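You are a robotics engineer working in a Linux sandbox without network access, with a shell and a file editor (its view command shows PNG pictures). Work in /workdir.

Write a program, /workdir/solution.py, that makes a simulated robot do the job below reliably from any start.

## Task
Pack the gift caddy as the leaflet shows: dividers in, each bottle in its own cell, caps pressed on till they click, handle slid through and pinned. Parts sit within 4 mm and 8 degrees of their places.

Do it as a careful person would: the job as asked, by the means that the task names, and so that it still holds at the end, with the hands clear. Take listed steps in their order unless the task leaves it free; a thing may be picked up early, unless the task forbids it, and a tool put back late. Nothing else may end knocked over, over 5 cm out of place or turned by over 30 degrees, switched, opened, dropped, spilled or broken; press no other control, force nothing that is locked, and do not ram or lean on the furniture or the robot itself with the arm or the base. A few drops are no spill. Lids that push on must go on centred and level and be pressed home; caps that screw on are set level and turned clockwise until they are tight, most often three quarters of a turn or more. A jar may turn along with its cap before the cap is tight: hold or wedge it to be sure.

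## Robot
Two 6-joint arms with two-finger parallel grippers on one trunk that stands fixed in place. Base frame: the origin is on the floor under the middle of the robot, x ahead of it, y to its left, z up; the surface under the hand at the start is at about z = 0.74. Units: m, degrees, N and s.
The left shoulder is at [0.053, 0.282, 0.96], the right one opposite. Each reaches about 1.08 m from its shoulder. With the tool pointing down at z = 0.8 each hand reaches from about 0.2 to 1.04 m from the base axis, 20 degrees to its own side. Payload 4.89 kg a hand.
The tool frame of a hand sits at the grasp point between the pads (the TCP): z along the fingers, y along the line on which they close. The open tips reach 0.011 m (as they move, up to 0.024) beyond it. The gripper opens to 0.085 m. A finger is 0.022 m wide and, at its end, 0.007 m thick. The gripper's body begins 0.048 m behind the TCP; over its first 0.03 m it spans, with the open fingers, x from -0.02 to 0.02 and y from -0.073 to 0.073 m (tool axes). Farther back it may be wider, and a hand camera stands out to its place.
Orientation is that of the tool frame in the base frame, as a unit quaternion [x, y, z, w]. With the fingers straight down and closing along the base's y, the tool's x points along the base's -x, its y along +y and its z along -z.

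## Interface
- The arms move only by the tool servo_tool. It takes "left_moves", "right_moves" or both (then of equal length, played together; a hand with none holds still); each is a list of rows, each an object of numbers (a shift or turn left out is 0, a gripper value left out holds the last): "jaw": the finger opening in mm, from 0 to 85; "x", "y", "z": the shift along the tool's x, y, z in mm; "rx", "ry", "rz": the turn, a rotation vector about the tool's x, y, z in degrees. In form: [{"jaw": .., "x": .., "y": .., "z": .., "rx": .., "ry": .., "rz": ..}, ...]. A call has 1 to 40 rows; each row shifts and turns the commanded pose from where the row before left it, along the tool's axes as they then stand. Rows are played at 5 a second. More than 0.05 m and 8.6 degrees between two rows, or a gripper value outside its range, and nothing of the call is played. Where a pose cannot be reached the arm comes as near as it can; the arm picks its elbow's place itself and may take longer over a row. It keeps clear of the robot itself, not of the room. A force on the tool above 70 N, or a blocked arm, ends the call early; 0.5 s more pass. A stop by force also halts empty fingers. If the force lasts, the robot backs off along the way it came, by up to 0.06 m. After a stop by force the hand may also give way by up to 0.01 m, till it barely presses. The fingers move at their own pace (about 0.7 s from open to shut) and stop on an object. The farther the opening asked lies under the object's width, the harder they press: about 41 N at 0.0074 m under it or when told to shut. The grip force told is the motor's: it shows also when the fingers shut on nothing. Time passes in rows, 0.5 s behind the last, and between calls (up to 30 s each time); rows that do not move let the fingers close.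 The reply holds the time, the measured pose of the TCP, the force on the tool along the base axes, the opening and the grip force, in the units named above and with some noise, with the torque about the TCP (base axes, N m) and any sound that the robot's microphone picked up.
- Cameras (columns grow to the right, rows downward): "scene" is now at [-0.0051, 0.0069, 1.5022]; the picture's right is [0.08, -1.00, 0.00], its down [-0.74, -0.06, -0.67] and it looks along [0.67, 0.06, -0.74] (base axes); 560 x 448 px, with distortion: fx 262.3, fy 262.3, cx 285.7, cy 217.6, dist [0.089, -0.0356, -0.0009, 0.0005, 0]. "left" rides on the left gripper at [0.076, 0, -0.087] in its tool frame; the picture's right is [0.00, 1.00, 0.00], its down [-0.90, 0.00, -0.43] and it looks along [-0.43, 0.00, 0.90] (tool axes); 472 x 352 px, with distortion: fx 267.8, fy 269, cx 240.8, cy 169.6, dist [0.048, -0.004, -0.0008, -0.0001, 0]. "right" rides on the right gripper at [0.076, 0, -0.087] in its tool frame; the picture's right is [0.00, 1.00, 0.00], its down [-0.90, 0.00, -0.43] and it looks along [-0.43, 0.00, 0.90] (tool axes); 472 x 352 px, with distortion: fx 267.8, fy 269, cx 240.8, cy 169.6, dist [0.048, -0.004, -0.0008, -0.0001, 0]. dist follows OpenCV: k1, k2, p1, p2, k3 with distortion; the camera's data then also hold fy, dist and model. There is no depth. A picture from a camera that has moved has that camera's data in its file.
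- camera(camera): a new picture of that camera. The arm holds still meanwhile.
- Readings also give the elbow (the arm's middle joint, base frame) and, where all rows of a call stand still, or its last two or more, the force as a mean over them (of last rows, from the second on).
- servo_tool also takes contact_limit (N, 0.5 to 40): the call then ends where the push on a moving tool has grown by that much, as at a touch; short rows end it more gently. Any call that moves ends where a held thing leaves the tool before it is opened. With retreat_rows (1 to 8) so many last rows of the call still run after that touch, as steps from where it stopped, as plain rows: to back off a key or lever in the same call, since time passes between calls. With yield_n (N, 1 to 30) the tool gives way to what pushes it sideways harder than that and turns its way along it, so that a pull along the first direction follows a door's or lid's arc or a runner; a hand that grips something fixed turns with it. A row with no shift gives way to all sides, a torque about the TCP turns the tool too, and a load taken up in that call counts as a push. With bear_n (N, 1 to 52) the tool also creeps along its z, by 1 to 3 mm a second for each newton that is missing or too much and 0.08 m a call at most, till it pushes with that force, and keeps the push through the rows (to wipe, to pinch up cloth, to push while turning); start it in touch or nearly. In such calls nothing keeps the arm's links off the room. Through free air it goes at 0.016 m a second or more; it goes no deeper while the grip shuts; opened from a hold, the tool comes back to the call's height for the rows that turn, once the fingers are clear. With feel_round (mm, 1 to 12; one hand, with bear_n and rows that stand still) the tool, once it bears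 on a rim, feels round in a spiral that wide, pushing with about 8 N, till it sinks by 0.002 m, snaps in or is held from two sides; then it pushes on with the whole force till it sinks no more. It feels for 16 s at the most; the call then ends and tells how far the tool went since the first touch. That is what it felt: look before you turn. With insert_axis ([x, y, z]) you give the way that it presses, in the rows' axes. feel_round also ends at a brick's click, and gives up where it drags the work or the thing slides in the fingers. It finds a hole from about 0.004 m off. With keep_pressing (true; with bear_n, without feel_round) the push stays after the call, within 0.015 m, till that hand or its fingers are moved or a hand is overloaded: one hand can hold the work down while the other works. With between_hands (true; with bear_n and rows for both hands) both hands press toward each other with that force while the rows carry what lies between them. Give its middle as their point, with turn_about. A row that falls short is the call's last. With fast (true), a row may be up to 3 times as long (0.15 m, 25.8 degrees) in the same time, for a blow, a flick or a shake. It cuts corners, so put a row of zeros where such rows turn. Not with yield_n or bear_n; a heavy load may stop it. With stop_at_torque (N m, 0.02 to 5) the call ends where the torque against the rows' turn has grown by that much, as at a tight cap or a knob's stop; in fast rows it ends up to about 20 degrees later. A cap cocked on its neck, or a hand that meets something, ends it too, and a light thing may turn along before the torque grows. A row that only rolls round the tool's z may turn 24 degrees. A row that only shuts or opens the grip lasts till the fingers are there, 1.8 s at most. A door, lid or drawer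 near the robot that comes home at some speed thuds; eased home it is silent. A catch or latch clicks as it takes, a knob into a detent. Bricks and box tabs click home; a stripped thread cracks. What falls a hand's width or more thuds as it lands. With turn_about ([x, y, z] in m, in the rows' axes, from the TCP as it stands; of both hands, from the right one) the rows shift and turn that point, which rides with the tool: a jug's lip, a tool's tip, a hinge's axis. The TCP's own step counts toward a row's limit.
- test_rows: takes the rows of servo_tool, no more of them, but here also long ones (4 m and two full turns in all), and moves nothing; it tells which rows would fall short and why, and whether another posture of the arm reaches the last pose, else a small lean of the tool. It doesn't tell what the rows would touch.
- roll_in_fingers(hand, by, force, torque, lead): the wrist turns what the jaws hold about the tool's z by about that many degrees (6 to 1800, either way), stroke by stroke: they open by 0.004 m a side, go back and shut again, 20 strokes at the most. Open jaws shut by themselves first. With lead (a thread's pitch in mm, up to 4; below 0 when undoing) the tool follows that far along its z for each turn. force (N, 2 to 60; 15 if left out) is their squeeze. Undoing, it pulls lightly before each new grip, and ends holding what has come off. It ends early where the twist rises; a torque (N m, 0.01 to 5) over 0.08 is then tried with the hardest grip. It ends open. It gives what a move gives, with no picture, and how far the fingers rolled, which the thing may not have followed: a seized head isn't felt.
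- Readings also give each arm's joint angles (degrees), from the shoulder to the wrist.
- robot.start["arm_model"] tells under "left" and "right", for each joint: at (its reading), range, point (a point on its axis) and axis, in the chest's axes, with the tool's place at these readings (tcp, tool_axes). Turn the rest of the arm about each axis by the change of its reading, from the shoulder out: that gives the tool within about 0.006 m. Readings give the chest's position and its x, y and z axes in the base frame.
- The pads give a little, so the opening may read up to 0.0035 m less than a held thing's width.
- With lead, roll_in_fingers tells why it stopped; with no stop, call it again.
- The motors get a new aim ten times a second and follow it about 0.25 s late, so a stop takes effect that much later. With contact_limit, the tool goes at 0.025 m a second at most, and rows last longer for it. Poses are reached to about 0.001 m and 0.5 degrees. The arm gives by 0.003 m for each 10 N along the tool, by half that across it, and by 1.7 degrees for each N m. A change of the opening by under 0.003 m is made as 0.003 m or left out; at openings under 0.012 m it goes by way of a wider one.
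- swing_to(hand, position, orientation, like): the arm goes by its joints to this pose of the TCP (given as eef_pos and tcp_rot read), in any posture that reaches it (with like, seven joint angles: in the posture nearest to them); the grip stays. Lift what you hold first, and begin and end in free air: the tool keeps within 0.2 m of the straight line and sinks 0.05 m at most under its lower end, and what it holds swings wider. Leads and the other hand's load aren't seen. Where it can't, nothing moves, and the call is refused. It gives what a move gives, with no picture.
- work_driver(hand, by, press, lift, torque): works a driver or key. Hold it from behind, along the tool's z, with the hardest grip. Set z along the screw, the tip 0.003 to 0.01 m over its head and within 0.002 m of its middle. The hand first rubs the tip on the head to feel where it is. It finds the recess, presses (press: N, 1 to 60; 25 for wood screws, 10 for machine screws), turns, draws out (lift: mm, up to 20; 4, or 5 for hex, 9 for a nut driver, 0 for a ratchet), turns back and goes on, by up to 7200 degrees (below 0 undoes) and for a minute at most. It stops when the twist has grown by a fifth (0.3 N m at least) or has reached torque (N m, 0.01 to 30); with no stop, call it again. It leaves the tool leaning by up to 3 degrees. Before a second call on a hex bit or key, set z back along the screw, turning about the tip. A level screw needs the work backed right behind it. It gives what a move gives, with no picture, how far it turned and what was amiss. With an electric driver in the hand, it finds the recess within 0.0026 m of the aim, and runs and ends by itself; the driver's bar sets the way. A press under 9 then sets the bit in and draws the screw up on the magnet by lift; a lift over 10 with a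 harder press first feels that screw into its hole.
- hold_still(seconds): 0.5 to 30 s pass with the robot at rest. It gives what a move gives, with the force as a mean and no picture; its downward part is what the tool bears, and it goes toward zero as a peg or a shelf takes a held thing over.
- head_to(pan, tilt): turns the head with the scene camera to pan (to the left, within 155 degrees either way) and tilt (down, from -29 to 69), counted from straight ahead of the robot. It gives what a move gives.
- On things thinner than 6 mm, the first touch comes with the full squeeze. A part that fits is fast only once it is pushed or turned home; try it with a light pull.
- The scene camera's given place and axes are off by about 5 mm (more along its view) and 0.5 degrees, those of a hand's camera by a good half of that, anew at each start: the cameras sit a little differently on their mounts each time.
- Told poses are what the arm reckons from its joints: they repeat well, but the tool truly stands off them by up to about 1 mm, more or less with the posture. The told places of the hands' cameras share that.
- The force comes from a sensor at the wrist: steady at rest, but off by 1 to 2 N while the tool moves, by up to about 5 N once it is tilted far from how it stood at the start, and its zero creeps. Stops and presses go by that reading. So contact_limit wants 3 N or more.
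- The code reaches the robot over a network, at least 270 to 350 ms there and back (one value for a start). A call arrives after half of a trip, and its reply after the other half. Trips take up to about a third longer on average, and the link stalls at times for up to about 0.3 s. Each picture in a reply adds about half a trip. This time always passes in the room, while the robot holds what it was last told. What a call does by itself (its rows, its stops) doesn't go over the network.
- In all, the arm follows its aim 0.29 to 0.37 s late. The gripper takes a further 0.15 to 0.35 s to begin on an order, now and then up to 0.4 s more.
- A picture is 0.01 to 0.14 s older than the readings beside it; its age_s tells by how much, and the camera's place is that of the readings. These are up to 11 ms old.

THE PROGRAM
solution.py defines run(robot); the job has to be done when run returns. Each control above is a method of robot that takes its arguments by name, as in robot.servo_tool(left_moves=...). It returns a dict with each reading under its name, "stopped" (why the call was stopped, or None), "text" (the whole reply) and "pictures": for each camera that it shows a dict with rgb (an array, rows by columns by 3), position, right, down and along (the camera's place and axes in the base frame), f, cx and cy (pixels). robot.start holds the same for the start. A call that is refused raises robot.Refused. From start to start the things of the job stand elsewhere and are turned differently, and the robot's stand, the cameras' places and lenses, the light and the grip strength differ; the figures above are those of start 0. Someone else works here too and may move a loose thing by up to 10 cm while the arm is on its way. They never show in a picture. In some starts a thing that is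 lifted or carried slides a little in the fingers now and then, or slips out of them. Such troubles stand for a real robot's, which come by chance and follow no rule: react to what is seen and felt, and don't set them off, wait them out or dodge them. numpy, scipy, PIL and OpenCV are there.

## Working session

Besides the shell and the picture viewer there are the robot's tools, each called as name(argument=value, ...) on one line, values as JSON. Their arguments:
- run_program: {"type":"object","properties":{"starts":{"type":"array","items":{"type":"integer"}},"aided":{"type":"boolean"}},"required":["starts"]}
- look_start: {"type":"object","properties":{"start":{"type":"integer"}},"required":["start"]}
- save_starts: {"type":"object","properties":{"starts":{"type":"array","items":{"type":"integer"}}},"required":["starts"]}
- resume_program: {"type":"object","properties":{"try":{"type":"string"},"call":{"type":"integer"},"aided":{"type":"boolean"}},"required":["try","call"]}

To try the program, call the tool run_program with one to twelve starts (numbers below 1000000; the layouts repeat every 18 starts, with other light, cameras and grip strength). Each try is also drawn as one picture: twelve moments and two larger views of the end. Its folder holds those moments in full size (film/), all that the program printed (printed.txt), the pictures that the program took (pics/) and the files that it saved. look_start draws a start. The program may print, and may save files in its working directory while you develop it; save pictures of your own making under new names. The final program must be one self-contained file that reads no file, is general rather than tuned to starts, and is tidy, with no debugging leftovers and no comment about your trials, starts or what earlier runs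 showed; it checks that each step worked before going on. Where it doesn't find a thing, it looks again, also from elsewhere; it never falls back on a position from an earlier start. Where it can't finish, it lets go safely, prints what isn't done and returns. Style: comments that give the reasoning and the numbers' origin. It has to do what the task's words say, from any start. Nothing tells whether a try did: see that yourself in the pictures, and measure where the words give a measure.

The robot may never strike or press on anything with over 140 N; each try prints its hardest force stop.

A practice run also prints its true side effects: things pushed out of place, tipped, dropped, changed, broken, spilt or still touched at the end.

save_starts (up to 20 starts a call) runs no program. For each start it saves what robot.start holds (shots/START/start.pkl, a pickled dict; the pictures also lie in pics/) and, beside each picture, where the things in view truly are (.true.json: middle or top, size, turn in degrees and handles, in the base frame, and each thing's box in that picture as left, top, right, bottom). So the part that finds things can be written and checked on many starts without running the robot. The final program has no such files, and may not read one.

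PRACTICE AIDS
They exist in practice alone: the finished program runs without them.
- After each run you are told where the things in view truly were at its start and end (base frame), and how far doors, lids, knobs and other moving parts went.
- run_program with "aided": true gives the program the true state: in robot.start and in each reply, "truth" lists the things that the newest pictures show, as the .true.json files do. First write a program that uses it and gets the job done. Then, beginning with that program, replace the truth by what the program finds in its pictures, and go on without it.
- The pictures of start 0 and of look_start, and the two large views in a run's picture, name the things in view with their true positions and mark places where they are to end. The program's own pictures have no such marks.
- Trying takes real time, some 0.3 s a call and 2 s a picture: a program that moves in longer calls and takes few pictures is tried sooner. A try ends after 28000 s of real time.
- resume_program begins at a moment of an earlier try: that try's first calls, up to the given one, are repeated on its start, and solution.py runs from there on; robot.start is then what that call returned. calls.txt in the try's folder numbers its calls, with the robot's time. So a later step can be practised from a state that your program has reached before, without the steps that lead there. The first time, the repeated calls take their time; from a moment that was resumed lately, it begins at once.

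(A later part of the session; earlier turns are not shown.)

```bash
cd /workdir && wc -l src/*.py && cat src/10_geometry.py src/20_arm.py src/25_shapes.py
```

```text
   97 src/10_geometry.py
  104 src/20_arm.py
  173 src/25_shapes.py
  260 src/30_camera.py
   96 src/40_survey.py
   97 src/50_hands.py
  142 src/55_parts.py
  174 src/60_scene.py
  137 src/70_workshop.py
  133 src/75_planner.py
  287 src/80_job.py
 1700 total
import contextlib
import dataclasses
import functools
import itertools
import math

import cv2
import numpy as np
from scipy import ndimage
from scipy.linalg import block_diag
from scipy.optimize import linear_sum_assignment
from scipy.spatial import ConvexHull
from scipy.spatial.distance import cdist
from scipy.spatial.transform import Rotation

# ---------------------------------------------------------------------------
# Frames.  Lengths are in mm and angles in degrees throughout; a pose is a
# 4 x 4 matrix.
# ---------------------------------------------------------------------------

TABLE = 740.0  # height of the table top, from the robot's data sheet


def shift(x=0.0, y=0.0, z=0.0):
    pose = np.eye(4)
    pose[:3, 3] = x, y, z
    return pose


def turn(x=0.0, y=0.0, z=0.0):
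    """The pose that turns by this rotation vector."""
    pose = np.eye(4)
    pose[:3, :3] = cv2.Rodrigues(np.radians([x, y, z], dtype=float))[0]
    return pose


def nudge(six):
    """The pose of a shift (first three numbers) and a turn (last three)."""
    return shift(*six[:3]) @ turn(*six[3:])


def inverse(pose):
    return np.linalg.inv(pose)


def place(pose, points):
    return np.asarray(points, float) @ pose[:3, :3].T + pose[:3, 3]


def rotvec(pose):
    return Rotation.from_matrix(pose[:3, :3]).as_rotvec(degrees=True)


def gap(a, b):
    """How far two poses lie apart: (distance, angle)."""
    step = inverse(a) @ b
    return np.linalg.norm(step[:3, 3]), np.linalg.norm(rotvec(step))


def heading(pose):
    return math.degrees(math.atan2(pose[1, 0], pose[0, 0]))


def wrap(angle):
    return (angle + 180.0) % 360.0 - 180.0


def unit(vectors):
    return vectors / np.maximum(np.linalg.norm(vectors, axis=-1, keepdims=True), 1e-9)


def on_table(x, y, yaw=0.0, height=0.0):
    return shift(x, y, TABLE + height) @ turn(z=yaw)


def raised(pose, height):
    return shift(z=height) @ pose


def pointing_down(yaw=0.0, lean=0.0):
    """Tool attitude: fingers down, the camera on the side opposite to `yaw`.

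    A positive lean swings the hand about its closing line so that the camera
    rises and comes over the fingertips.
    """
    return turn(z=yaw) @ turn(y=180.0 + lean)


def mean_pose(poses):
    pose = shift(*np.mean(poses, axis=0)[:3, 3])
    pose[:3, :3] = Rotation.from_matrix(np.array(poses)[:, :3, :3]).mean().as_matrix()
    return pose


class Failed(Exception):
    """A step that did not work; the text says which and why."""


# ---------------------------------------------------------------------------
# The arms
# ---------------------------------------------------------------------------

class Kinematics:
    """Reach of one arm, from the joint axes that the robot tells at the start."""

    def __init__(self, start, name):
        model = start["arm_model"][name]
        chest = shift(*np.multiply(start["chest position"], 1000.0))
        chest[:3, :3] = np.transpose(start["chest axes"])
        # One of the seven listed joints is a placeholder without an axis.
        self.used = [i for i, axis in enumerate(model["axis"]) if any(axis)]
        self.zero = np.array(model["at"])[self.used]
        self.axes = unit(np.array(model["axis"])[self.used]) @ chest[:3, :3].T
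        self.points = place(chest, np.array(model["point"])[self.used] * 1000.0)
        tool = shift(*np.multiply(model["tcp"], 1000.0))
        tool[:3, :3] = Rotation.from_matrix(np.transpose(model["tool_axes"])).as_matrix()
        self.tool = chest @ tool
        self.low, self.high = np.array(model["range"])[self.used].T
        # Stay clear of the stretched elbow and of the straight wrist, where a
        # small move of the tool needs a large one of the joints.
        self.low[2] = 8.0
        self.low[4], self.high[4] = 15.0, 165.0

    def forward(self, joints):
        pose, axes, points = np.eye(4), [], []
        for axis, point, angle in zip(self.axes, self.points, joints - self.zero):
            axes.append(pose[:3, :3] @ axis)
            points.append(place(pose, point))
            step = turn(*(axis * angle))
            step[:3, 3] = point - step[:3, :3] @ point
            pose = pose @ step
        return pose @ self.tool, np.array(axes), np.array(points)

    def solve(self, goal, joints):
        """Joint angles near `joints` that put the tool at `goal`, or None."""
        joints = np.array(joints, float)
        for _ in range(30):
            pose, axes, points = self.forward(joints)
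            # A turn counts as the way that it moves a point 200 mm off.
            spin = cv2.Rodrigues(goal[:3, :3] @ pose[:3, :3].T)[0].ravel()
            error = np.r_[goal[:3, 3] - pose[:3, 3], 200.0 * spin]
            if np.linalg.norm(error) < 0.5:
                return joints
            jacobian = np.r_[np.cross(axes, pose[:3, 3] - points).T, 200.0 * axes.T]
            step = np.linalg.solve(jacobian.T @ jacobian + 25.0 * np.eye(6), jacobian.T @ error)
            joints += np.degrees(step) * min(1.0, 0.5 / np.abs(step).max())
            joints[2] = max(joints[2], 2.0)
        return None

    def posture(self, goal):
        """Joint angles for the tool at `goal`, elbow up as at the start, or None."""
        roll = swing_and_roll(self.tool, goal)[1]
        joints = self.solve(goal @ turn(z=-roll), self.zero)
        if joints is not None:
            joints[5] = wrap(joints[5] + roll * np.sign(self.axes[5] @ self.tool[:3, 2]))
        return joints

    def margin(self, joints):
        """Degrees to the nearest joint limit (below 0: out of reach)."""
        return -90.0 if joints is None else min((joints - self.low).min(), (self.high - joints).min())

    def spine(self, joints):
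        """Points along the middle of the forearm and the wrist, and then of the hand."""
        tool, _, points = self.forward(joints)
        # The wrist's last two axes meet 238 mm behind the TCP.
        corner, flange, tip = place(tool, [(0, 0, -238), (0, 0, -180), (0, 0, 0)])
        links = [np.linspace(a, b, count) for a, b, count in (
            (points[2], points[3], 8), (points[3], points[4], 4), (points[4], corner, 4))]
        return np.concatenate(links), np.linspace(flange, tip, 5)


def swing_and_roll(a, b):
    """Split the turn from a to b: a swing of the z axis, and a roll about it."""
    cross = np.cross(a[:3, 2], b[:3, 2])
    swing = unit(cross) * math.degrees(math.atan2(np.linalg.norm(cross), a[:3, 2] @ b[:3, 2]))
    return swing, heading(inverse(turn(*swing) @ a) @ b)


def line(a, b, step, long_way=False):
    """Poses from a straight to b, `step` apart (a degree counts 4 mm), slower at both ends."""
    swing, roll = swing_and_roll(a, b)
    if long_way:
        roll -= math.copysign(360.0, roll)
    way = b[:3, 3] - a[:3, 3]
    length = max(np.linalg.norm(way), 4.0 * math.hypot(np.linalg.norm(swing), roll))
    count = max(math.ceil(length / step), 1)
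    shares = np.minimum((np.arange(count + 1) + 0.5) / count, 1.0)
    return [shift(*(a[:3, 3] + share * way)) @ turn(*(swing * share)) @ shift(*-a[:3, 3]) @ a
            @ turn(z=roll * share) for share in shares]


def rows_through(start, poses):
    """Rows of servo_tool that lead from `start` through these poses."""
    rows = []
    for pose in poses:
        step = inverse(start) @ pose
        values = np.r_[step[:3, 3], rotvec(step)]
        rows.append(dict(zip(("x", "y", "z", "rx", "ry", "rz"), map(float, values))))
        start = pose
    return rows


# ---------------------------------------------------------------------------
# Shapes.  The sizes were measured on close-up pictures of the parts.
# ---------------------------------------------------------------------------

class Shape:
    """A body made of convex solids, each given by its corners."""

    def __init__(self, *solids, spacing=2.0, opacity=1.0):
        self.solids = [np.array(corners, float) for corners in solids]
        self.hulls = [ConvexHull(corners) for corners in self.solids]
        self.planes = [np.unique(hull.equations.round(6), axis=0) for hull in self.hulls]
        self.corners = np.concatenate(self.solids + [np.zeros((0, 3))])
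        self.spacing, self.opacity = spacing, opacity

    def distance(self, points, skip=None):
        """How far points lie outside the body (a little too short near its corners)."""
        return np.min([(points @ planes[:, :3].T + planes[:, 3]).max(1)
                       for k, planes in enumerate(self.planes) if k != skip]
                      + [np.full(len(points), np.inf)], axis=0)

    def hides(self, eye, points, margin):
        """Which points lie behind the body, grown by `margin`, as seen from `eye`."""
        hidden = np.zeros(len(points), bool)
        for planes in self.planes:
            height = planes[:, :3] @ eye + planes[:, 3] - margin
            slope = (points - eye) @ planes[:, :3].T
            crossing = -height / np.where(slope == 0.0, 1e-9, slope)
            enters = np.where(slope < 0.0, crossing, 0.0).max(1)
            leaves = np.where(slope >= 0.0, crossing, 1.0).min(1)
            hidden |= np.maximum(enters, 0.0) < np.minimum(leaves, 1.0)
        return hidden

    def bounds(self):
        """The corners of the box round it, the lowest first and the highest last."""
        return np.array(box(*zip(self.corners.min(0), self.corners.max(0))))

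    def edges(self):
        """Points along the edges: place, direction and the two faces' normals."""
        found = []
        for k, hull in enumerate(self.hulls):
            rows = []
            for face, (corners, neighbours) in enumerate(zip(hull.simplices, hull.neighbors)):
                for corner, other in enumerate(neighbours):
                    first, second = hull.equations[[face, other], :3]
                    if other > face and first @ second < 1.0 - 1e-6:
                        a, b = hull.points[np.delete(corners, corner)]
                        count = math.ceil(np.linalg.norm(b - a) / self.spacing)
                        rows += [(a + (b - a) * (i + 0.5) / count, unit(b - a), first, second)
                                 for i in range(count)]
            rows = np.array(rows)
            # Where two solids join there is no edge to be seen.
            found.append(rows[self.distance(rows[:, 0], skip=k) > 0.2])
        return np.concatenate(found)

    def skin(self):
        """Points some 6 mm apart on the body, for measuring clearance."""
        points = np.r_[self.corners, self.edges[:, 0]]
        low, high = points.min(0), points.max(0)
        grid = np.stack(np.meshgrid(*[np.linspace(a, b, int((b - a) / 8.0) + 2)
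                                      for a, b in zip(low, high)]), -1).reshape(-1, 3)
        points = np.r_[points, grid[np.abs(self.distance(grid) + 2.0) < 2.1]]
        return points[np.unique(np.round(points / 6.0), axis=0, return_index=True)[1]]


def apart(first, second):
    """The gap between two bodies, each a (shape, pose)."""
    return first[0].distance(place(inverse(first[1]) @ second[1], second[0].skin)).min()


def box(xs, ys, zs):
    return list(itertools.product(xs, ys, zs))


def slab(outline, axis, span):
    """A flat outline, drawn out along `axis` (0, 1 or 2) over `span`."""
    return [np.insert(np.array(corner, float), axis, end) for corner in outline for end in span]


def lathe(*profile, sides=48):
    """A round solid about z through these (radius, z) pairs."""
    angles = np.linspace(0.0, 2.0 * np.pi, sides, endpoint=False)
    return [(r * np.cos(a), r * np.sin(a), z) for r, z in profile for a in angles]


def mirrored(outline):
    return [(side * u, v) for u, v in outline for side in (-1, 1)]


# The caddy stands on its origin, with the gables along x and the label on -y.
FLOOR, RIM, GABLE_IN, GABLE_OUT, GABLE_TOP, HOLE = 8.0, 58.0, 68.0, 78.0, 170.0, 152.0
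CADDY = Shape(
    box((-68, 68), (-44.5, 44.5), (0, FLOOR)),
    *[box((-68, 68), (side * 44.5, side * 50.5), (0, RIM)) for side in (-1, 1)],
    *[slab(outline, 0, (end * GABLE_IN, end * GABLE_OUT)) for end in (-1, 1) for outline in (
        mirrored([(50.5, 0), (50.5, 66), (20, 143.4)]),
        itertools.product((8.6, 20), (143.4, 160.6)),
        itertools.product((-8.6, -20), (143.4, 160.6)),
        mirrored([(20, 160.6), (20, 162), (17.5, 167), (12, GABLE_TOP)]))],
    spacing=3.0)

# Dividers stand on their origin and run along x.
DIVIDER_HEIGHT = 50.0
LONG_DIVIDER = Shape(
    box((-67, 67), (-2, 2), (0, 25)),
    *[box(xs, (-2, 2), (25, DIVIDER_HEIGHT)) for xs in ((-67, -25.5), (-20.5, 20.5), (25.5, 67))],
    spacing=1.5)
SHORT_DIVIDER = Shape(
    box((-44, 44), (-2, 2), (25, DIVIDER_HEIGHT)),
    *[box(xs, (-2, 2), (0, 25)) for xs in ((-44, -2.5), (2.5, 44))],
    spacing=1.5)

# The rack lies along x; its dividers stand 35 mm apart, the long one on +y.
RACK = Shape(box((-100, 100), (-58, 58), (0, 20)), spacing=4.0)

BOTTLE_HEIGHT = 124.0
# The foot is clear glass and hardly shows; the rims of the label and the foil do.
BOTTLE = Shape(lathe((17, 0), (19.6, 11), (19.6, 76), (9, 100)), lathe((20, 11), (20, 72.5)),
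               lathe((8.8, 100), (8.8, 119)), lathe((9.1, 119), (9.1, 121.8), (7.8, BOTTLE_HEIGHT)),
               opacity=0.6)
CAP_HEIGHT = 20.0
CAP = Shape(lathe((12.5, 0), (12.5, CAP_HEIGHT)), spacing=1.5)

# The handle's origin is its middle; its tip points along +x.
HANDLE = Shape(box((-100, -77), (-16, 16), (-8, 8)),
               box((-77, 92.5), (-8, 8), (-8, 8)) + box((100,), (-5, 5), (-5, 5)))
PIN_HOLE = 84.5

# The pin's origin is its middle; its tip points along +x.
PIN = Shape(*[place(turn(y=90.0), lathe(*profile, sides=32)) for profile in (
    ((9, -26), (9, -11)), ((5, -11), (5, 4)), ((3, 4), (3, 22), (1.2, 26)))], spacing=1.0)


def reach_of_tips(jaw):
    """How far the fingertips reach past the TCP: 11 mm open, on 57 mm long links."""
    return 11.0 + math.sqrt(57.0 ** 2 - (jaw / 2 - 5.0) ** 2) - math.sqrt(57.0 ** 2 - 37.5 ** 2)


def pad(jaw, side):
    tip = reach_of_tips(jaw)
    corner = [(7.5 + 3.5 * math.cos(a), tip - 3.5 + 3.5 * math.sin(a)) for a in np.linspace(0, np.pi / 2, 4)]
    return slab(mirrored(corner + [(11, tip - 37.5)]), 1, (side * jaw / 2, side * (jaw / 2 + 7.0)))


@functools.lru_cache(maxsize=None)
def finger_shape(jaw):
    """The moving parts of a hand at this opening, in its tool frame."""
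    half, tip = jaw / 2.0, reach_of_tips(jaw)
    knuckle = 63.0 + min(jaw, 60.0) / 6.0
    solids = []
    for side in (-1, 1):
        link = [(half, tip - 38), (half + 15, tip - 38), (half + 33, tip - 46),
                (knuckle, -62), (knuckle, -80), (8, -85)]
        solids += [pad(jaw, side),
                   box((-8, 8), (side * (half + 7), side * (half + 13.5)), (tip - 38, tip - 6)),
                   [(x, side * y, z) for y, z in link for x in np.array([-1, 1]) * (14 if z > -40 else 19.5)]]
    return Shape(*solids, spacing=6.0)


@functools.lru_cache(maxsize=None)
def hand_shape(jaw):
    """A whole hand: fingers, palm, wrist, camera, its bracket and the box opposite."""
    return Shape(*finger_shape(jaw).solids,
                 slab(mirrored([(12, -48), (42, -82), (38, -105)]), 0, (-19.5, 19.5)),
                 lathe((38, -100), (38, -195), sides=12),
                 lathe((58, -195), (58, -300), sides=12),
                 slab([(62, -94), (82, -84), (100, -102), (78, -120)], 1, (-16, 16)),
                 slab([(36, -112), (36, -130), (72, -104), (72, -116)], 1, (-8, 8)),
                 box((-57, -28), (-18, 18), (-125, -83)), spacing=6.0)
```

```bash
cd /workdir && cat src/30_camera.py src/40_survey.py
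```

```text
# ---------------------------------------------------------------------------
# Pictures
# ---------------------------------------------------------------------------

TABLE_COLOUR = np.array([120.0, 142.0, 160.0])  # the table's blue under neutral light
GAMMA = 2.2


def ramp(values, zero, one):
    return np.clip((values - zero) / (one - zero), 0.0, 1.0)


def sample(image, pixels):
    """Values of an image at these pixels, which may have any leading shape."""
    flat = pixels.reshape(-1, 2).astype(np.float32)
    padded = np.resize(flat, (-(-len(flat) // 1024), 1024, 2))
    values = cv2.remap(image, padded, None, cv2.INTER_LINEAR, borderMode=cv2.BORDER_REPLICATE)
    return values.reshape(-1, *image.shape[2:])[:len(flat)].reshape(pixels.shape[:-1] + image.shape[2:])


def told_pose(picture):
    pose = shift(*np.multiply(picture["position"], 1000.0))
    axes = np.transpose([picture["right"], picture["down"], picture["along"]])
    pose[:3, :3] = Rotation.from_matrix(axes).as_matrix()
    return pose


class View:
    """One picture, taken from `pose`.  `hands` lists the (shape, pose) of the hands."""

    def __init__(self, picture, pose, gains=(1.0, 1.0, 1.0), hands=()):
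        self.rgb = picture["rgb"]
        self.colour = (self.rgb * np.array(gains)).astype(np.float32)
        self.light = (self.colour / 255.0) ** GAMMA
        self.pose = pose
        self.hands = list(hands)
        self.matrix = np.array([[picture["f"], 0.0, picture["cx"]],
                                [0.0, picture.get("fy", picture["f"]), picture["cy"]],
                                [0.0, 0.0, 1.0]])
        self.dist = np.array(picture.get("dist", np.zeros(5)), float)

    @property
    def eye(self):
        return self.pose[:3, 3]

    def project(self, points):
        """Pixels of base-frame points; those behind the camera go far outside."""
        local = (np.asarray(points, float) - self.eye) @ self.pose[:3, :3]
        depth = np.maximum(local[..., 2], 1.0)
        x, y = local[..., 0] / depth, local[..., 1] / depth
        k1, k2, p1, p2, k3 = self.dist
        r2 = np.minimum(x * x + y * y, 2.0)
        gain = 1.0 + r2 * (k1 + r2 * (k2 + r2 * k3))
        u = x * gain + 2 * p1 * x * y + p2 * (r2 + 2 * x * x)
        v = y * gain + 2 * p2 * x * y + p1 * (r2 + 2 * y * y)
        pixels = np.stack([u, v], -1) * self.matrix[[0, 1], [0, 1]] + self.matrix[:2, 2]
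        return np.where(local[..., 2:] > 1.0, np.clip(pixels, -2e3, 2e3), -2e3)

    def covers(self, pixels, border=3.0):
        size = np.array(self.rgb.shape[1::-1]) - 1.0
        return ((pixels > border) & (pixels < size - border)).all(-1)

    def sees(self, points, others=()):
        """Which points are in the picture and not behind a hand or one of `others`."""
        seen = self.covers(self.project(points))
        for shape, pose in self.hands + list(others):
            back = inverse(pose)
            seen[seen] = ~shape.hides(place(back, self.eye), place(back, points[seen]), 1.0)
        return seen

    def table(self):
        """For each pixel, from 0 to 1, how much it looks like the table, lit or shaded."""
        logs = np.log((cv2.GaussianBlur(self.colour, (0, 0), 0.7) + 2.0) / TABLE_COLOUR)
        red, green, blue = np.moveaxis(logs, -1, 0)
        # The bare table stays within -0.1 and +0.15 of its mean blueness; white
        # paper lies at -0.29 and the vinegar's blue label beyond +0.8.
        return (ramp(blue - red, -0.21, -0.13) * ramp(blue - red, 0.55, 0.35)
                * ramp(np.abs(green - (red + blue) / 2), 0.14, 0.08)
                * ramp(green, -1.15, -0.85)).astype(np.float32)

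    def clear(self):
        """1 for each pixel that no hand covers, else 0."""
        mask = np.ones(self.rgb.shape[:2], np.float32)
        for shape, pose in self.hands:
            for corners in shape.solids:
                pixels = self.project(place(pose, corners))
                pixels = pixels[np.abs(pixels).max(1) < 2e3]
                if len(pixels) > 2 and self.covers(pixels, -60.0).any():
                    cv2.fillConvexPoly(mask, cv2.convexHull(np.rint(pixels).astype(np.int32)), 0.0)
        return cv2.erode(mask, np.ones((5, 5)))


def white_balance(views):
    """Gains for red, green and blue that give the table its known colour."""
    spots = np.array(box(range(550, 900, 10), range(-300, 500, 10), (TABLE,)))
    colours = []
    for view in views:
        pixels = view.project(spots)
        colours.append(sample(view.rgb, pixels[view.covers(pixels)]))
    colours = np.concatenate(colours).astype(float)
    colours = colours[colours.sum(1) > 200.0]
    # The table is the bluest thing that covers much of this patch.
    blueness = colours[:, 2] / (colours[:, 0] + 1.0)
    return TABLE_COLOUR / np.median(colours[blueness > 0.85 * np.percentile(blueness, 75)], axis=0)


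class Outline:
    """The edges of a shape that a view should show, and the picture across them."""

    STEP = 0.25  # pixels between the samples across an edge

    def __init__(self, shape, pose, view, others, reach, moves):
        points, along, first, second = np.moveaxis(shape.edges, 1, 0)
        eye = place(inverse(pose), view.eye)
        sight = unit(eye - points)
        facing = np.array([(first * sight).sum(1), (second * sight).sum(1)])
        rim = (facing.min(0) <= 0.0) & (facing.max(0) > 0.0)
        crease = (facing.min(0) > 0.1) & ((first * second).sum(1) < 0.6)
        keep = np.flatnonzero(rim | crease)
        keep = keep[~shape.hides(eye, points[keep] + 0.5 * sight[keep], -0.05)]
        keep = keep[view.sees(place(pose, points[keep]), others)]
        self.view, self.points, self.rim = view, points[keep], rim[keep]
        self.pixels = view.project(place(pose, self.points))
        tangent = unit(view.project(place(pose, self.points + 0.1 * along[keep])) - self.pixels)
        outward = view.project(place(pose, self.points + 0.1 * (first + second)[keep])) - self.pixels
        self.normal = tangent[:, ::-1] * (1.0, -1.0)
        self.normal *= np.where((self.normal * outward).sum(1) < 0.0, -1.0, 1.0)[:, None]
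        # Pixels that each edge point goes outward with each of the small `moves`.
        self.slopes = np.transpose([self.moved(pose @ move) for move in moves])
        if len(keep):
            self._read(tangent, reach, shape.opacity)

    def moved(self, pose):
        return ((self.view.project(place(pose, self.points)) - self.pixels) * self.normal).sum(1)

    def _read(self, tangent, reach, opacity):
        self.offsets = np.arange(-reach, reach + self.STEP / 2, self.STEP)
        across = self.pixels[:, None] + self.offsets[:, None] * self.normal[:, None]
        # The lens blurs light, not pixel values: in light an edge is steepest
        # at its true place, however soft the picture is.
        light = np.mean([sample(self.view.light, across + side * tangent[:, None])
                         for side in (-0.8, 0.0, 0.8)], axis=0)
        change = ndimage.gaussian_filter1d(light, 0.7 / self.STEP, axis=1, order=1, mode="nearest")
        self.contrast = np.linalg.norm(change, axis=2) / self.STEP
        levels = 255.0 * self.contrast / (GAMMA * (light.mean(2) + 0.003) ** (1.0 - 1.0 / GAMMA))
        # No part has the table's colour, so it can only lie outside a rim, or behind glass.
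        inside = opacity * sample(self.view.table, across - 2.0 * self.normal[:, None])
        outside = opacity * sample(self.view.table, across + 2.0 * self.normal[:, None])
        fits = (1.0 - inside) * np.where(self.rim[:, None], 0.7 + 0.3 * outside, 0.7 * (1.0 - outside))
        middle = self.contrast[:, 1:-1]
        peak = np.pad((middle > self.contrast[:, :-2]) & (middle >= self.contrast[:, 2:]), ((0, 0), (1, 1)))
        # Grain and wood figure change by up to 3 levels a pixel, edges by 8 and more.
        self.strength = peak * fits * ramp(levels, 2.0, 12.0)

    def nearest(self, expected, within):
        """Where the picture's best edge near `expected` lies, and how sure it is."""
        score = self.strength * np.exp(-0.5 * ((self.offsets - expected[:, None]) / within) ** 2)
        rows, best = np.arange(len(score)), np.clip(score.argmax(1), 1, len(self.offsets) - 2)
        a, b, c = (self.contrast[rows, best + k] for k in (-1, 0, 1))
        vertex = np.clip(0.5 * (a - c) / np.minimum(a - 2.0 * b + c, -1e-6), -0.5, 0.5)
        return self.offsets[best] + vertex * self.STEP, self.strength[rows, best]


class Fit:
    """A shape laid onto its edges in one or more views.

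    `slack` tells how far it may be shifted along and turned about each of its own
    axes, or those of `frame` (0: not at all).  `share` is the part of the expected
    edges that were found, `count` their number, `spread` the doubt that remains.
    """

    def __init__(self, shape, pose, views, slack, others=(), frame=None):
        frame = np.eye(4) if frame is None else inverse(pose) @ frame
        back = inverse(frame)
        self.pose, self.share, self.count = pose, 0.0, 0
        self.slack = np.array(slack, float)
        self.spread = self.slack.copy()
        moves = [frame @ nudge(step) @ back for step in 0.001 * np.diag(self.slack)]
        for searching in (True, False, False):
            outlines = [Outline(shape, self.pose, view, others, 40.0 if searching else 5.0, moves)
                        for view in views]
            self.outlines = [outline for outline in outlines if len(outline.points)]
            if sum(len(outline.points) for outline in self.outlines) < 12:
                self.share, self.count = 0.0, 0
                return
            for outline in self.outlines:
                outline.slopes *= 1000.0
            slopes = np.concatenate([outline.slopes for outline in self.outlines])
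            gone = back @ inverse(pose) @ self.pose @ frame
            step = self._search(slopes) if searching else self._refine(slopes, gone)
            self.pose = self.pose @ frame @ nudge(step * self.slack) @ back

    def _search(self, slopes):
        """Try poses all over the slack, then ever closer round the best one."""
        strength = np.concatenate([outline.strength for outline in self.outlines])
        some = np.linspace(0, len(slopes) - 1, min(len(slopes), 400)).astype(int)
        slopes, strength = slopes[some], strength[some]
        free = np.count_nonzero(self.slack)
        trials = np.random.default_rng(0).uniform(-1.0, 1.0, (2500, 6)) * (self.slack > 0)
        best, span, middle = np.zeros(6), 1.0, strength.shape[1] // 2
        for _ in range(4):
            pitch = span * np.sqrt((slopes ** 2).sum(1).mean()) / len(trials) ** (1.0 / free)
            width = max(0.7, pitch) / Outline.STEP
            soft = ndimage.gaussian_filter1d(strength, width, axis=1, mode="constant") * width * 2.5
            steps = np.clip(np.r_[[best], best + span * trials], -1.0, 1.0)
            columns = np.clip(np.rint(steps @ slopes.T / Outline.STEP).astype(int) + middle, 0, 2 * middle)
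            best = steps[np.minimum(soft, 1.0)[np.arange(len(some)), columns].sum(1).argmax()]
            span *= 0.45
        return best

    def _refine(self, slopes, gone):
        """Least squares on the nearest edges; stray ones lose their weight."""
        # Glare makes a thing look up to 0.4 pixels thicker or thinner all round.
        # Each view gets an unknown for that, or it would be read as distance.
        slopes = np.c_[slopes, block_diag(*[0.4 * outline.rim[:, None] for outline in self.outlines])]
        step, prior = np.zeros((2, slopes.shape[1]))
        prior[:6] = np.r_[gone[:3, 3], rotvec(gone)] / np.maximum(self.slack, 1e-9) * (self.slack > 0)
        ends = np.cumsum([len(outline.points) for outline in self.outlines])
        for within in (1.5, 1.0, 0.7, 0.7):
            found, sure = np.concatenate([outline.nearest(expected, within) for outline, expected
                                          in zip(self.outlines, np.split(slopes @ step, ends))], axis=1)
            miss = found - slopes @ step
            weight = sure * np.maximum(1.0 - (miss / (2.0 * within)) ** 2, 0.0) ** 2
            # What the picture leaves open stays near the first guess.
            normal = slopes.T @ (weight[:, None] * slopes) + np.eye(len(step))
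            step = np.linalg.solve(normal, slopes.T @ (weight * found) - prior)
        self.hits = (np.abs(found - slopes @ step) < 1.0) & (sure > 0.1)
        self.share, self.count = self.hits.mean(), int(self.hits.sum())
        self.spread = np.sqrt(np.diag(np.linalg.inv(normal)))[:6] * self.slack
        return step[:6]


def find_mount(pictures, told):
    """Where a hand camera truly sits in its tool frame, from pictures with the jaws open.

    The told place is some millimetres off.  The fingers are the one thing that
    stands still in these pictures, so their mean shows them on a smooth ground.
    """
    edges = []
    for side in (-1, 1):
        for a, b in (((-10.75, 42.55, -23), (-10.75, 42.55, 5)),    # the rubber's far edge
                     ((-7, 42.55, 11), (6.5, 42.55, 11)),           # its tip
                     ((11, 44.3, -25), (11, 44.3, 5)),              # between rubber and grey plate
                     ((11, 49.3, -25), (11, 49.3, -4)),             # the plate's back
                     ((11, 44.8, -26.2), (11, 48.6, -26.2))):       # and its root
            a, b = np.multiply((a, b), (1, side, 1))
            edges += [(point, unit(b - a), (0.6, 0, -0.8), (-0.6, 0, 0.8))
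                      for point in np.linspace(a, b, int(np.linalg.norm(b - a)) + 2)]
    marks = Shape()
    marks.edges = np.array(edges)
    view = View(dict(pictures[0], rgb=np.mean([picture["rgb"] for picture in pictures], axis=0)), told)
    view.table = np.zeros(view.rgb.shape[:2], np.float32)
    fit = Fit(marks, np.eye(4), [view], (11, 11, 14, 1.5, 1.5, 1.5))
    if fit.share < 0.8:
        raise Failed("a hand camera does not see its own fingers")
    return inverse(fit.pose) @ told


# ---------------------------------------------------------------------------
# Finding the things on the table
# ---------------------------------------------------------------------------

class Survey:
    """What stands on the table, carved out of several views.

    A spot is empty if the bare table is seen through it from somewhere.  What no
    view carves away is solid, or was not seen.
    """

    CELL = 3.0
    CORNER = np.array([330.0, -540.0])  # the mapped patch covers what the hands can reach
    SIZE = (280, 430)
    LEVELS = (3.0, 9.0, 45.0, 110.0, 160.0)

    def __init__(self, views):
        self.views = views
        self.spots = self.CORNER + self.CELL * np.moveaxis(np.indices(self.SIZE), 0, -1)
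        self.solid = {}
        for level in self.LEVELS:
            points = np.dstack([self.spots, np.full(self.SIZE, TABLE + level)])
            empty = np.zeros(self.SIZE, np.float32)
            for view in views:
                pixels = view.project(points)
                # Eroded, so that a blue glint on a bottle does not bore through it.
                bare = cv2.erode(view.table * view.clear, np.ones((2, 2)))
                empty += sample(bare, pixels + 0.5) * view.covers(pixels)
            self.solid[level] = ramp(empty, min(1.6, 0.4 * len(views)), 0.3).astype(np.float32)

    def best_views(self, pose, others):
        """The five nearest views in which nothing hides this place."""
        views = [view for view in self.views if view.sees(pose[None, :3, 3], others)[0]]
        return sorted(views, key=lambda view: np.linalg.norm(view.eye - pose[:3, 3]))[:5]

    @classmethod
    def cells(cls, points):
        return np.rint((points[..., :2] - cls.CORNER) / cls.CELL).astype(np.int32)

    @classmethod
    def footprint(cls, shape, pose, margin=0.0):
        """The cells under a shape, and within `margin` of them."""
        outline = cv2.convexHull(cls.cells(place(pose, shape.corners))[:, ::-1].copy())
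        mask = cv2.fillConvexPoly(np.zeros(cls.SIZE, np.uint8), outline, 1)
        return cv2.dilate(mask, np.ones((3, 3)), iterations=round(margin / cls.CELL)) > 0

    def top(self, taken):
        """The cells that are table top: seen bare, or under or just behind a known thing."""
        bare = self.solid[self.LEVELS[0]] < 0.5
        for shape, pose in taken:
            bare |= self.footprint(shape, pose, 9.0)
        return ndimage.binary_fill_holes(ndimage.binary_opening(bare, iterations=3))

    def candidates(self, shape, rest, yaws, count, taken=()):
        """The likeliest poses of a shape lying as `rest`: solid inside, empty round it."""
        corners = place(rest, shape.corners)
        half = int(np.hypot(*corners[:, :2].T).max() / self.CELL) + 6
        patch = self.CELL * (np.moveaxis(np.indices((2 * half + 1,) * 2), 0, -1) - half)
        masks = []
        for level in self.LEVELS:
            points = np.dstack([patch, np.full(patch.shape[:2], level)]).reshape(-1, 3)
            distance = shape.distance(place(inverse(rest), points)).reshape(patch.shape[:2])
            inside = ndimage.binary_fill_holes(distance < 0.0)
            if inside.any():
                masks.append((level, inside, ~inside & (distance > 3.0) & (distance < 12.0)))
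        best, best_yaw = np.full(self.SIZE, -1.0), np.zeros(self.SIZE)
        for yaw in yaws:
            spin = cv2.getRotationMatrix2D((half, half), yaw, 1.0)
            score = 0.0
            for level, inside, ring in masks:
                kernel = (inside / inside.sum() - ring / ring.sum()).astype(np.float32)
                score += cv2.filter2D(self.solid[level], -1, cv2.warpAffine(kernel, spin, kernel.shape))
            best_yaw[score / len(masks) > best] = yaw
            best = np.maximum(best, score / len(masks))
        for other, pose in taken:
            best[self.footprint(other, pose, 3.0)] = -1.0
        peaks = np.argwhere((best == ndimage.maximum_filter(best, 7)) & (best > 0.25))
        peaks = sorted(map(tuple, peaks), key=lambda cell: -best[cell])[:count]
        return [(best[cell], on_table(*self.spots[cell], best_yaw[cell]) @ rest) for cell in peaks]

    def backdrop(self, taken):
        """Points on the large things at the back of the table: leaflet, carton, board."""
        solid = (self.solid[self.LEVELS[0]] > 0.5) & (self.spots[..., 0] > 750.0)
        for shape, pose in taken:
            solid[self.footprint(shape, pose, 12.0)] = False
        # What stays unseen behind a bottle is narrower than 70 mm.
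        disc = cv2.getStructuringElement(cv2.MORPH_ELLIPSE, (23, 23))
        points, below = [np.zeros((0, 3))], 0.0
        for level, top in zip(self.LEVELS[1:], self.LEVELS[2:] + (310.0,)):
            solid &= self.solid[level] > 0.5
            solid = cv2.morphologyEx(solid.astype(np.uint8), cv2.MORPH_OPEN, disc) > 0
            rim = self.spots[solid & ~ndimage.binary_erosion(solid, border_value=1)][::3]
            points += [np.c_[rim, np.full(len(rim), TABLE + z)] for z in np.arange(below, top, 12.0)]
            below = top
        return np.concatenate(points)
```

```bash
cd /workdir && cat src/50_hands.py src/55_parts.py
```

```text
# ---------------------------------------------------------------------------
# The hands
# ---------------------------------------------------------------------------

class Arm:
    """One arm with its hand and camera."""

    STRIDE = 60.0  # mm a row through free air

    def __init__(self, robot, name):
        self.robot, self.name = robot, name
        self.side = 1.0 if name == "left" else -1.0
        self.kinematics = Kinematics(robot.start, name)
        self.load = None  # the part in the fingers
        self.grip = None  # how it was taken
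        self.clicked = False
        self.told_mount = self.mount = self.gains = None
        self.read(robot.start)

    def read(self, reply):
        self.pose = shift(*np.multiply(reply[self.name + "_eef_pos"], 1000.0))
        self.pose[:3, :3] = Rotation.from_quat(reply[self.name + "_tcp_rot"]).as_matrix()
        self.joints = np.array(reply[self.name + "_joint angles"])[self.kinematics.used]
        self.width = reply[self.name + "_grip_width"] * 1000.0
        self.force = np.array(reply[self.name + "_wrist_force"])
        self.clicked |= any(sound in str(reply.get("heard")) for sound in ("snap", "click"))

    @property
    def hold(self):
        """The load's pose in the tool frame."""
        return self.load.local

    def play(self, poses, jaw=None, **options):
        """Run through these poses; tells why the call was stopped, or None.

        The rows count from the measured pose, so errors do not add up.
        """
        rows = rows_through(self.pose, poses)
        if jaw is not None:
            rows[0]["jaw"] = float(np.clip(jaw, 0.0, 85.0))
        for first in range(0, len(rows), 40):
            reply = self.robot.servo_tool(**{self.name + "_moves": rows[first:first + 40]}, **options)
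            self.read(reply)
            note("   stop", self.name, reply["stopped"][:75], self.force) if reply["stopped"] else 0  #dev
            if self.load and self.width < 0.5 * self.grip.width:
                part, self.load = self.load, None
                part.put(None, None)
                raise Failed(f"the {part.name} slipped out of the fingers")
            if reply["stopped"]:
                return reply["stopped"]
            if "out of reach" in reply["text"] and gap(self.pose, poses[:first + 40][-1])[0] > 5.0:
                raise Failed(f"the {self.name} arm fell short")
        return None

    def move(self, *goals, jaw=None):
        """Go straight from goal to goal, where nothing should be in the way."""
        legs = [line(a, b, 40.0) for a, b in zip((self.pose,) + goals, goals)]
        self.follow(legs, jaw)

    def follow(self, legs, jaw=None):
        # A row at rest after each leg keeps the arm from cutting the corner.
        stopped = self.play([pose for leg in legs for pose in leg + leg[-1:]], jaw, fast=True)
        if stopped:
            raise Failed(f"the {self.name} hand was stopped: {stopped}")

    def feel(self, goals, limit, step=5.0):
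        """Go slowly through these goals; tells whether the push grew by `limit` on the way."""
        legs = [line(a, b, step) for a, b in zip([self.pose] + goals, goals)]
        return bool(self.play([pose for leg in legs for pose in leg], contact_limit=limit))

    def set_jaw(self, jaw):
        self.play([self.pose], jaw)

    def snap(self):
        return self.robot.camera(camera=self.name)["pictures"][self.name]

    def calibrate(self, shots):
        """Learn the camera's mount and colours from (tool pose, picture) pairs, jaws open."""
        pictures = [picture for _, picture in shots]
        self.told_mount = mean_pose([inverse(pose) @ told_pose(picture) for pose, picture in shots])
        self.mount = find_mount(pictures, self.told_mount)
        self.gains = white_balance([View(picture, told_pose(picture)) for picture in pictures])

    def view(self, picture):
        # The picture tells the tool's attitude with more digits than the readings.
        tool = told_pose(picture) @ inverse(self.told_mount)
        return tool, View(picture, tool @ self.mount, self.gains, [(finger_shape(self.jaw), tool)])

    def look(self):
        self.pose, view = self.view(self.snap())
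        return view

    @property
    def jaw(self):
        return min(max(round(self.width), 0), 85)


# ---------------------------------------------------------------------------
# The parts, how they are held and where the leaflet puts them
# ---------------------------------------------------------------------------

class Grip:
    """A way to hold a part that is `width` across, with `point` lying `bite` behind the fingertips."""

    def __init__(self, point, width, bite, yaw=0.0, lean=0.0):
        self.width = width
        self.pose = shift(*point) @ pointing_down(yaw, lean) @ shift(z=bite - reach_of_tips(width))


@dataclasses.dataclass(eq=False)
class Kind:
    shape: Shape
    twins: list        # turns that leave it looking the same
    rest: np.ndarray   # how it lies on the table
    grips: list = ()   # those with which it can be packed, the best first
    spare: list = ()   # grips for only moving it about
    way: list = ()     # its offsets from the seat on the way in; the last is just short of touching
    play: float = 8.0  # how much wider the jaws open to let go
    push: float = 8.0  # N at which a push on the way in is given up
    watched: bool = False  # its own hand's camera sees it end-on, so the other must help


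HALF_TURNS = [np.eye(4), turn(z=180.0)]
ALL_ROUND = [turn(z=yaw) for yaw in range(0, 360, 15)]
LEANS = (0, 8, -8, 16, -16, 25, -25, 35, -35)

# The caddy is carried by the top of a gable.
CADDY_KIND = Kind(CADDY, [np.eye(4)], np.eye(4), play=16.0, spare=[
    Grip((end * 73.0, 0, GABLE_TOP), 10, 24, yaw, lean)
    for lean in (0, 15, -15, 30) for end in (-1, 1) for yaw in (-90, 90)])
RACK_KIND = Kind(RACK, HALF_TURNS, np.eye(4))

# The hand is wider than the room between the gables.  These grips come from a search
# for the most clearance in the shapes above: the long divider is held near one end, so
# that the camera passes over the gable, and the short ones with the hand leaning out
# over the wall, where the gables are narrow.  The long divider has only 1 mm to spare
# between the gables; turned by 20 degrees, it has 8 while it passes their tops.
LONG_KIND = Kind(LONG_DIVIDER, HALF_TURNS, shift(y=25, z=2) @ turn(x=90),
                 [Grip((43, 0, DIVIDER_HEIGHT), 4, 11, 180, 14)], play=6.0, watched=True,
                 way=[shift(z=172) @ turn(z=20), shift(z=148) @ turn(z=20), shift(z=145), shift(z=58)])
SHORT_KIND = Kind(SHORT_DIVIDER, HALF_TURNS, shift(y=25, z=2) @ turn(x=90),
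                  [Grip((-23, 0, DIVIDER_HEIGHT), 4, 9, 180, 43)], play=6.0, watched=True,
                  way=[shift(z=80), shift(z=57)])
BOTTLE_KIND = Kind(BOTTLE, ALL_ROUND, np.eye(4), [Grip((0, 0, 114), 18, 11, 0, lean) for lean in LEANS],
                   way=[shift(z=110), shift(z=57)])
CAP_KIND = Kind(CAP, ALL_ROUND, np.eye(4), [Grip((0, 0, 14), 25, 6, 0, lean) for lean in LEANS],
                play=6.0, way=[shift(z=45), shift(z=24)])
# Leaning back a little, the camera sees along the handle to the caddy.
HANDLE_KIND = Kind(HANDLE, [np.eye(4), turn(x=180.0)], shift(z=8),
                   [Grip((-91, 0, 0), 32, 3, 0, lean) for lean in (-15, -25, -5)],
                   [Grip((x, 0, 0), 16, 5, yaw) for x in (-10, -50, 30) for yaw in (0, 180)],
                   way=[shift(x=-200), shift(x=-183)], push=5.0, watched=True)
# Leaning 45 degrees, the hand takes the pin lying and sets it upright.
PIN_KIND = Kind(PIN, [turn(x=roll) for roll in range(0, 360, 15)], shift(z=9),
                [Grip((-19, 0, 0), 18, 1, 180, 45)], [Grip((-19, 0, 0), 18, 6, yaw) for yaw in (0, 180)],
                way=[shift(z=50), shift(z=27)], watched=True)


@dataclasses.dataclass(eq=False)
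class Part:
    name: str
    kind: Kind
    base: "Part" = None       # the part that takes it
    seat: np.ndarray = None   # its place in that part's frame
    holder: object = None     # the hand or the part that carries it now; None is the table
    local: np.ndarray = None  # its pose in the holder's frame; None while it is not found
    done: bool = False

    @property
    def pose(self):
        if self.holder is None or self.local is None:
            return self.local
        return None if self.holder.pose is None else self.holder.pose @ self.local

    @pose.setter
    def pose(self, pose):
        self.local = pose if self.holder is None or pose is None else inverse(self.holder.pose) @ pose

    def put(self, holder, pose):
        self.holder = holder
        self.pose = pose

    def rides_on(self, other):
        return self is other or isinstance(self.holder, Part) and self.holder.rides_on(other)

    @property
    def body(self):
        return self.kind.shape, self.pose

    def way_in(self, seat):
        """Its poses on the way in, the seat last."""
        way = [offset @ seat for offset in self.kind.way] + [seat]
        if self.kind is BOTTLE_KIND:
            # The end cells leave 2 mm to the gables, so their bottles come in 7 mm from them.
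            way[:1] = shift(x=-0.15 * seat[0, 3]) @ way[0], shift(z=-5.0) @ way[0]
        return [self.base.pose @ pose for pose in way]


# The bottles' cells as the leaflet shows them, back row first, with the colour of each
# label as the cameras see it under neutral light.
CELLS = {"blue": (-46.0, 23.2), "green": (0.0, 23.2), "white": (46.0, 23.2),
         "purple": (-46.0, -23.2), "red": (0.0, -23.2), "yellow": (46.0, -23.2)}
LABELS = {"blue": (20, 85, 165), "green": (45, 120, 65), "white": (170, 170, 170),
          "purple": (70, 50, 110), "red": (170, 35, 30), "yellow": (170, 145, 20)}


def surface_colours(pose, points, normals, views, others):
    """The colours at these points of a thing, wherever a view faces them."""
    points, normals = place(pose, points), normals @ pose[:3, :3].T
    colours = [np.zeros((0, 3))]
    for view in views:
        facing = points[(unit(view.eye - points) * normals).sum(1) > 0.3]
        facing = facing[view.sees(facing, others)]
        if len(facing):
            colours.append(sample(view.colour, view.project(facing)))
    return np.concatenate(colours)


def label_votes(pose, views, others):
    """For each of LABELS, the share of a bottle's label that has this hue."""
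    points = np.array(lathe(*[(20, z) for z in range(18, 66, 6)], sides=36))
    colours = surface_colours(pose, points, unit(points * (1, 1, 0)), views, others) + 5.0
    known = np.r_[list(LABELS.values()), [TABLE_COLOUR]] + 5.0
    nearest = (unit(colours) @ unit(known).T).argmax(1)
    return np.bincount(nearest, minlength=len(known))[:-1] / (len(colours) + 20.0)


def label_in_front(pose, views, others):
    """Whether the caddy's red label is on the -y side of this pose (None: not seen)."""
    votes = []
    for side in (-1.0, 1.0):
        points = np.array(box(range(-42, 43, 4), (side * 50.5,), range(15, 47, 4)))
        colours = surface_colours(pose, points, np.tile((0, side, 0), (len(points), 1)), views, others)
        if len(colours) > 40:
            # Green over red is about 0.45 on the label and 0.72 on the wood.
            votes.append((np.median(colours[:, 1] / (colours[:, 0] + 1.0)) - 0.6) * side)
    return sum(votes) > 0.0 if abs(sum(votes)) > 0.06 else None
```

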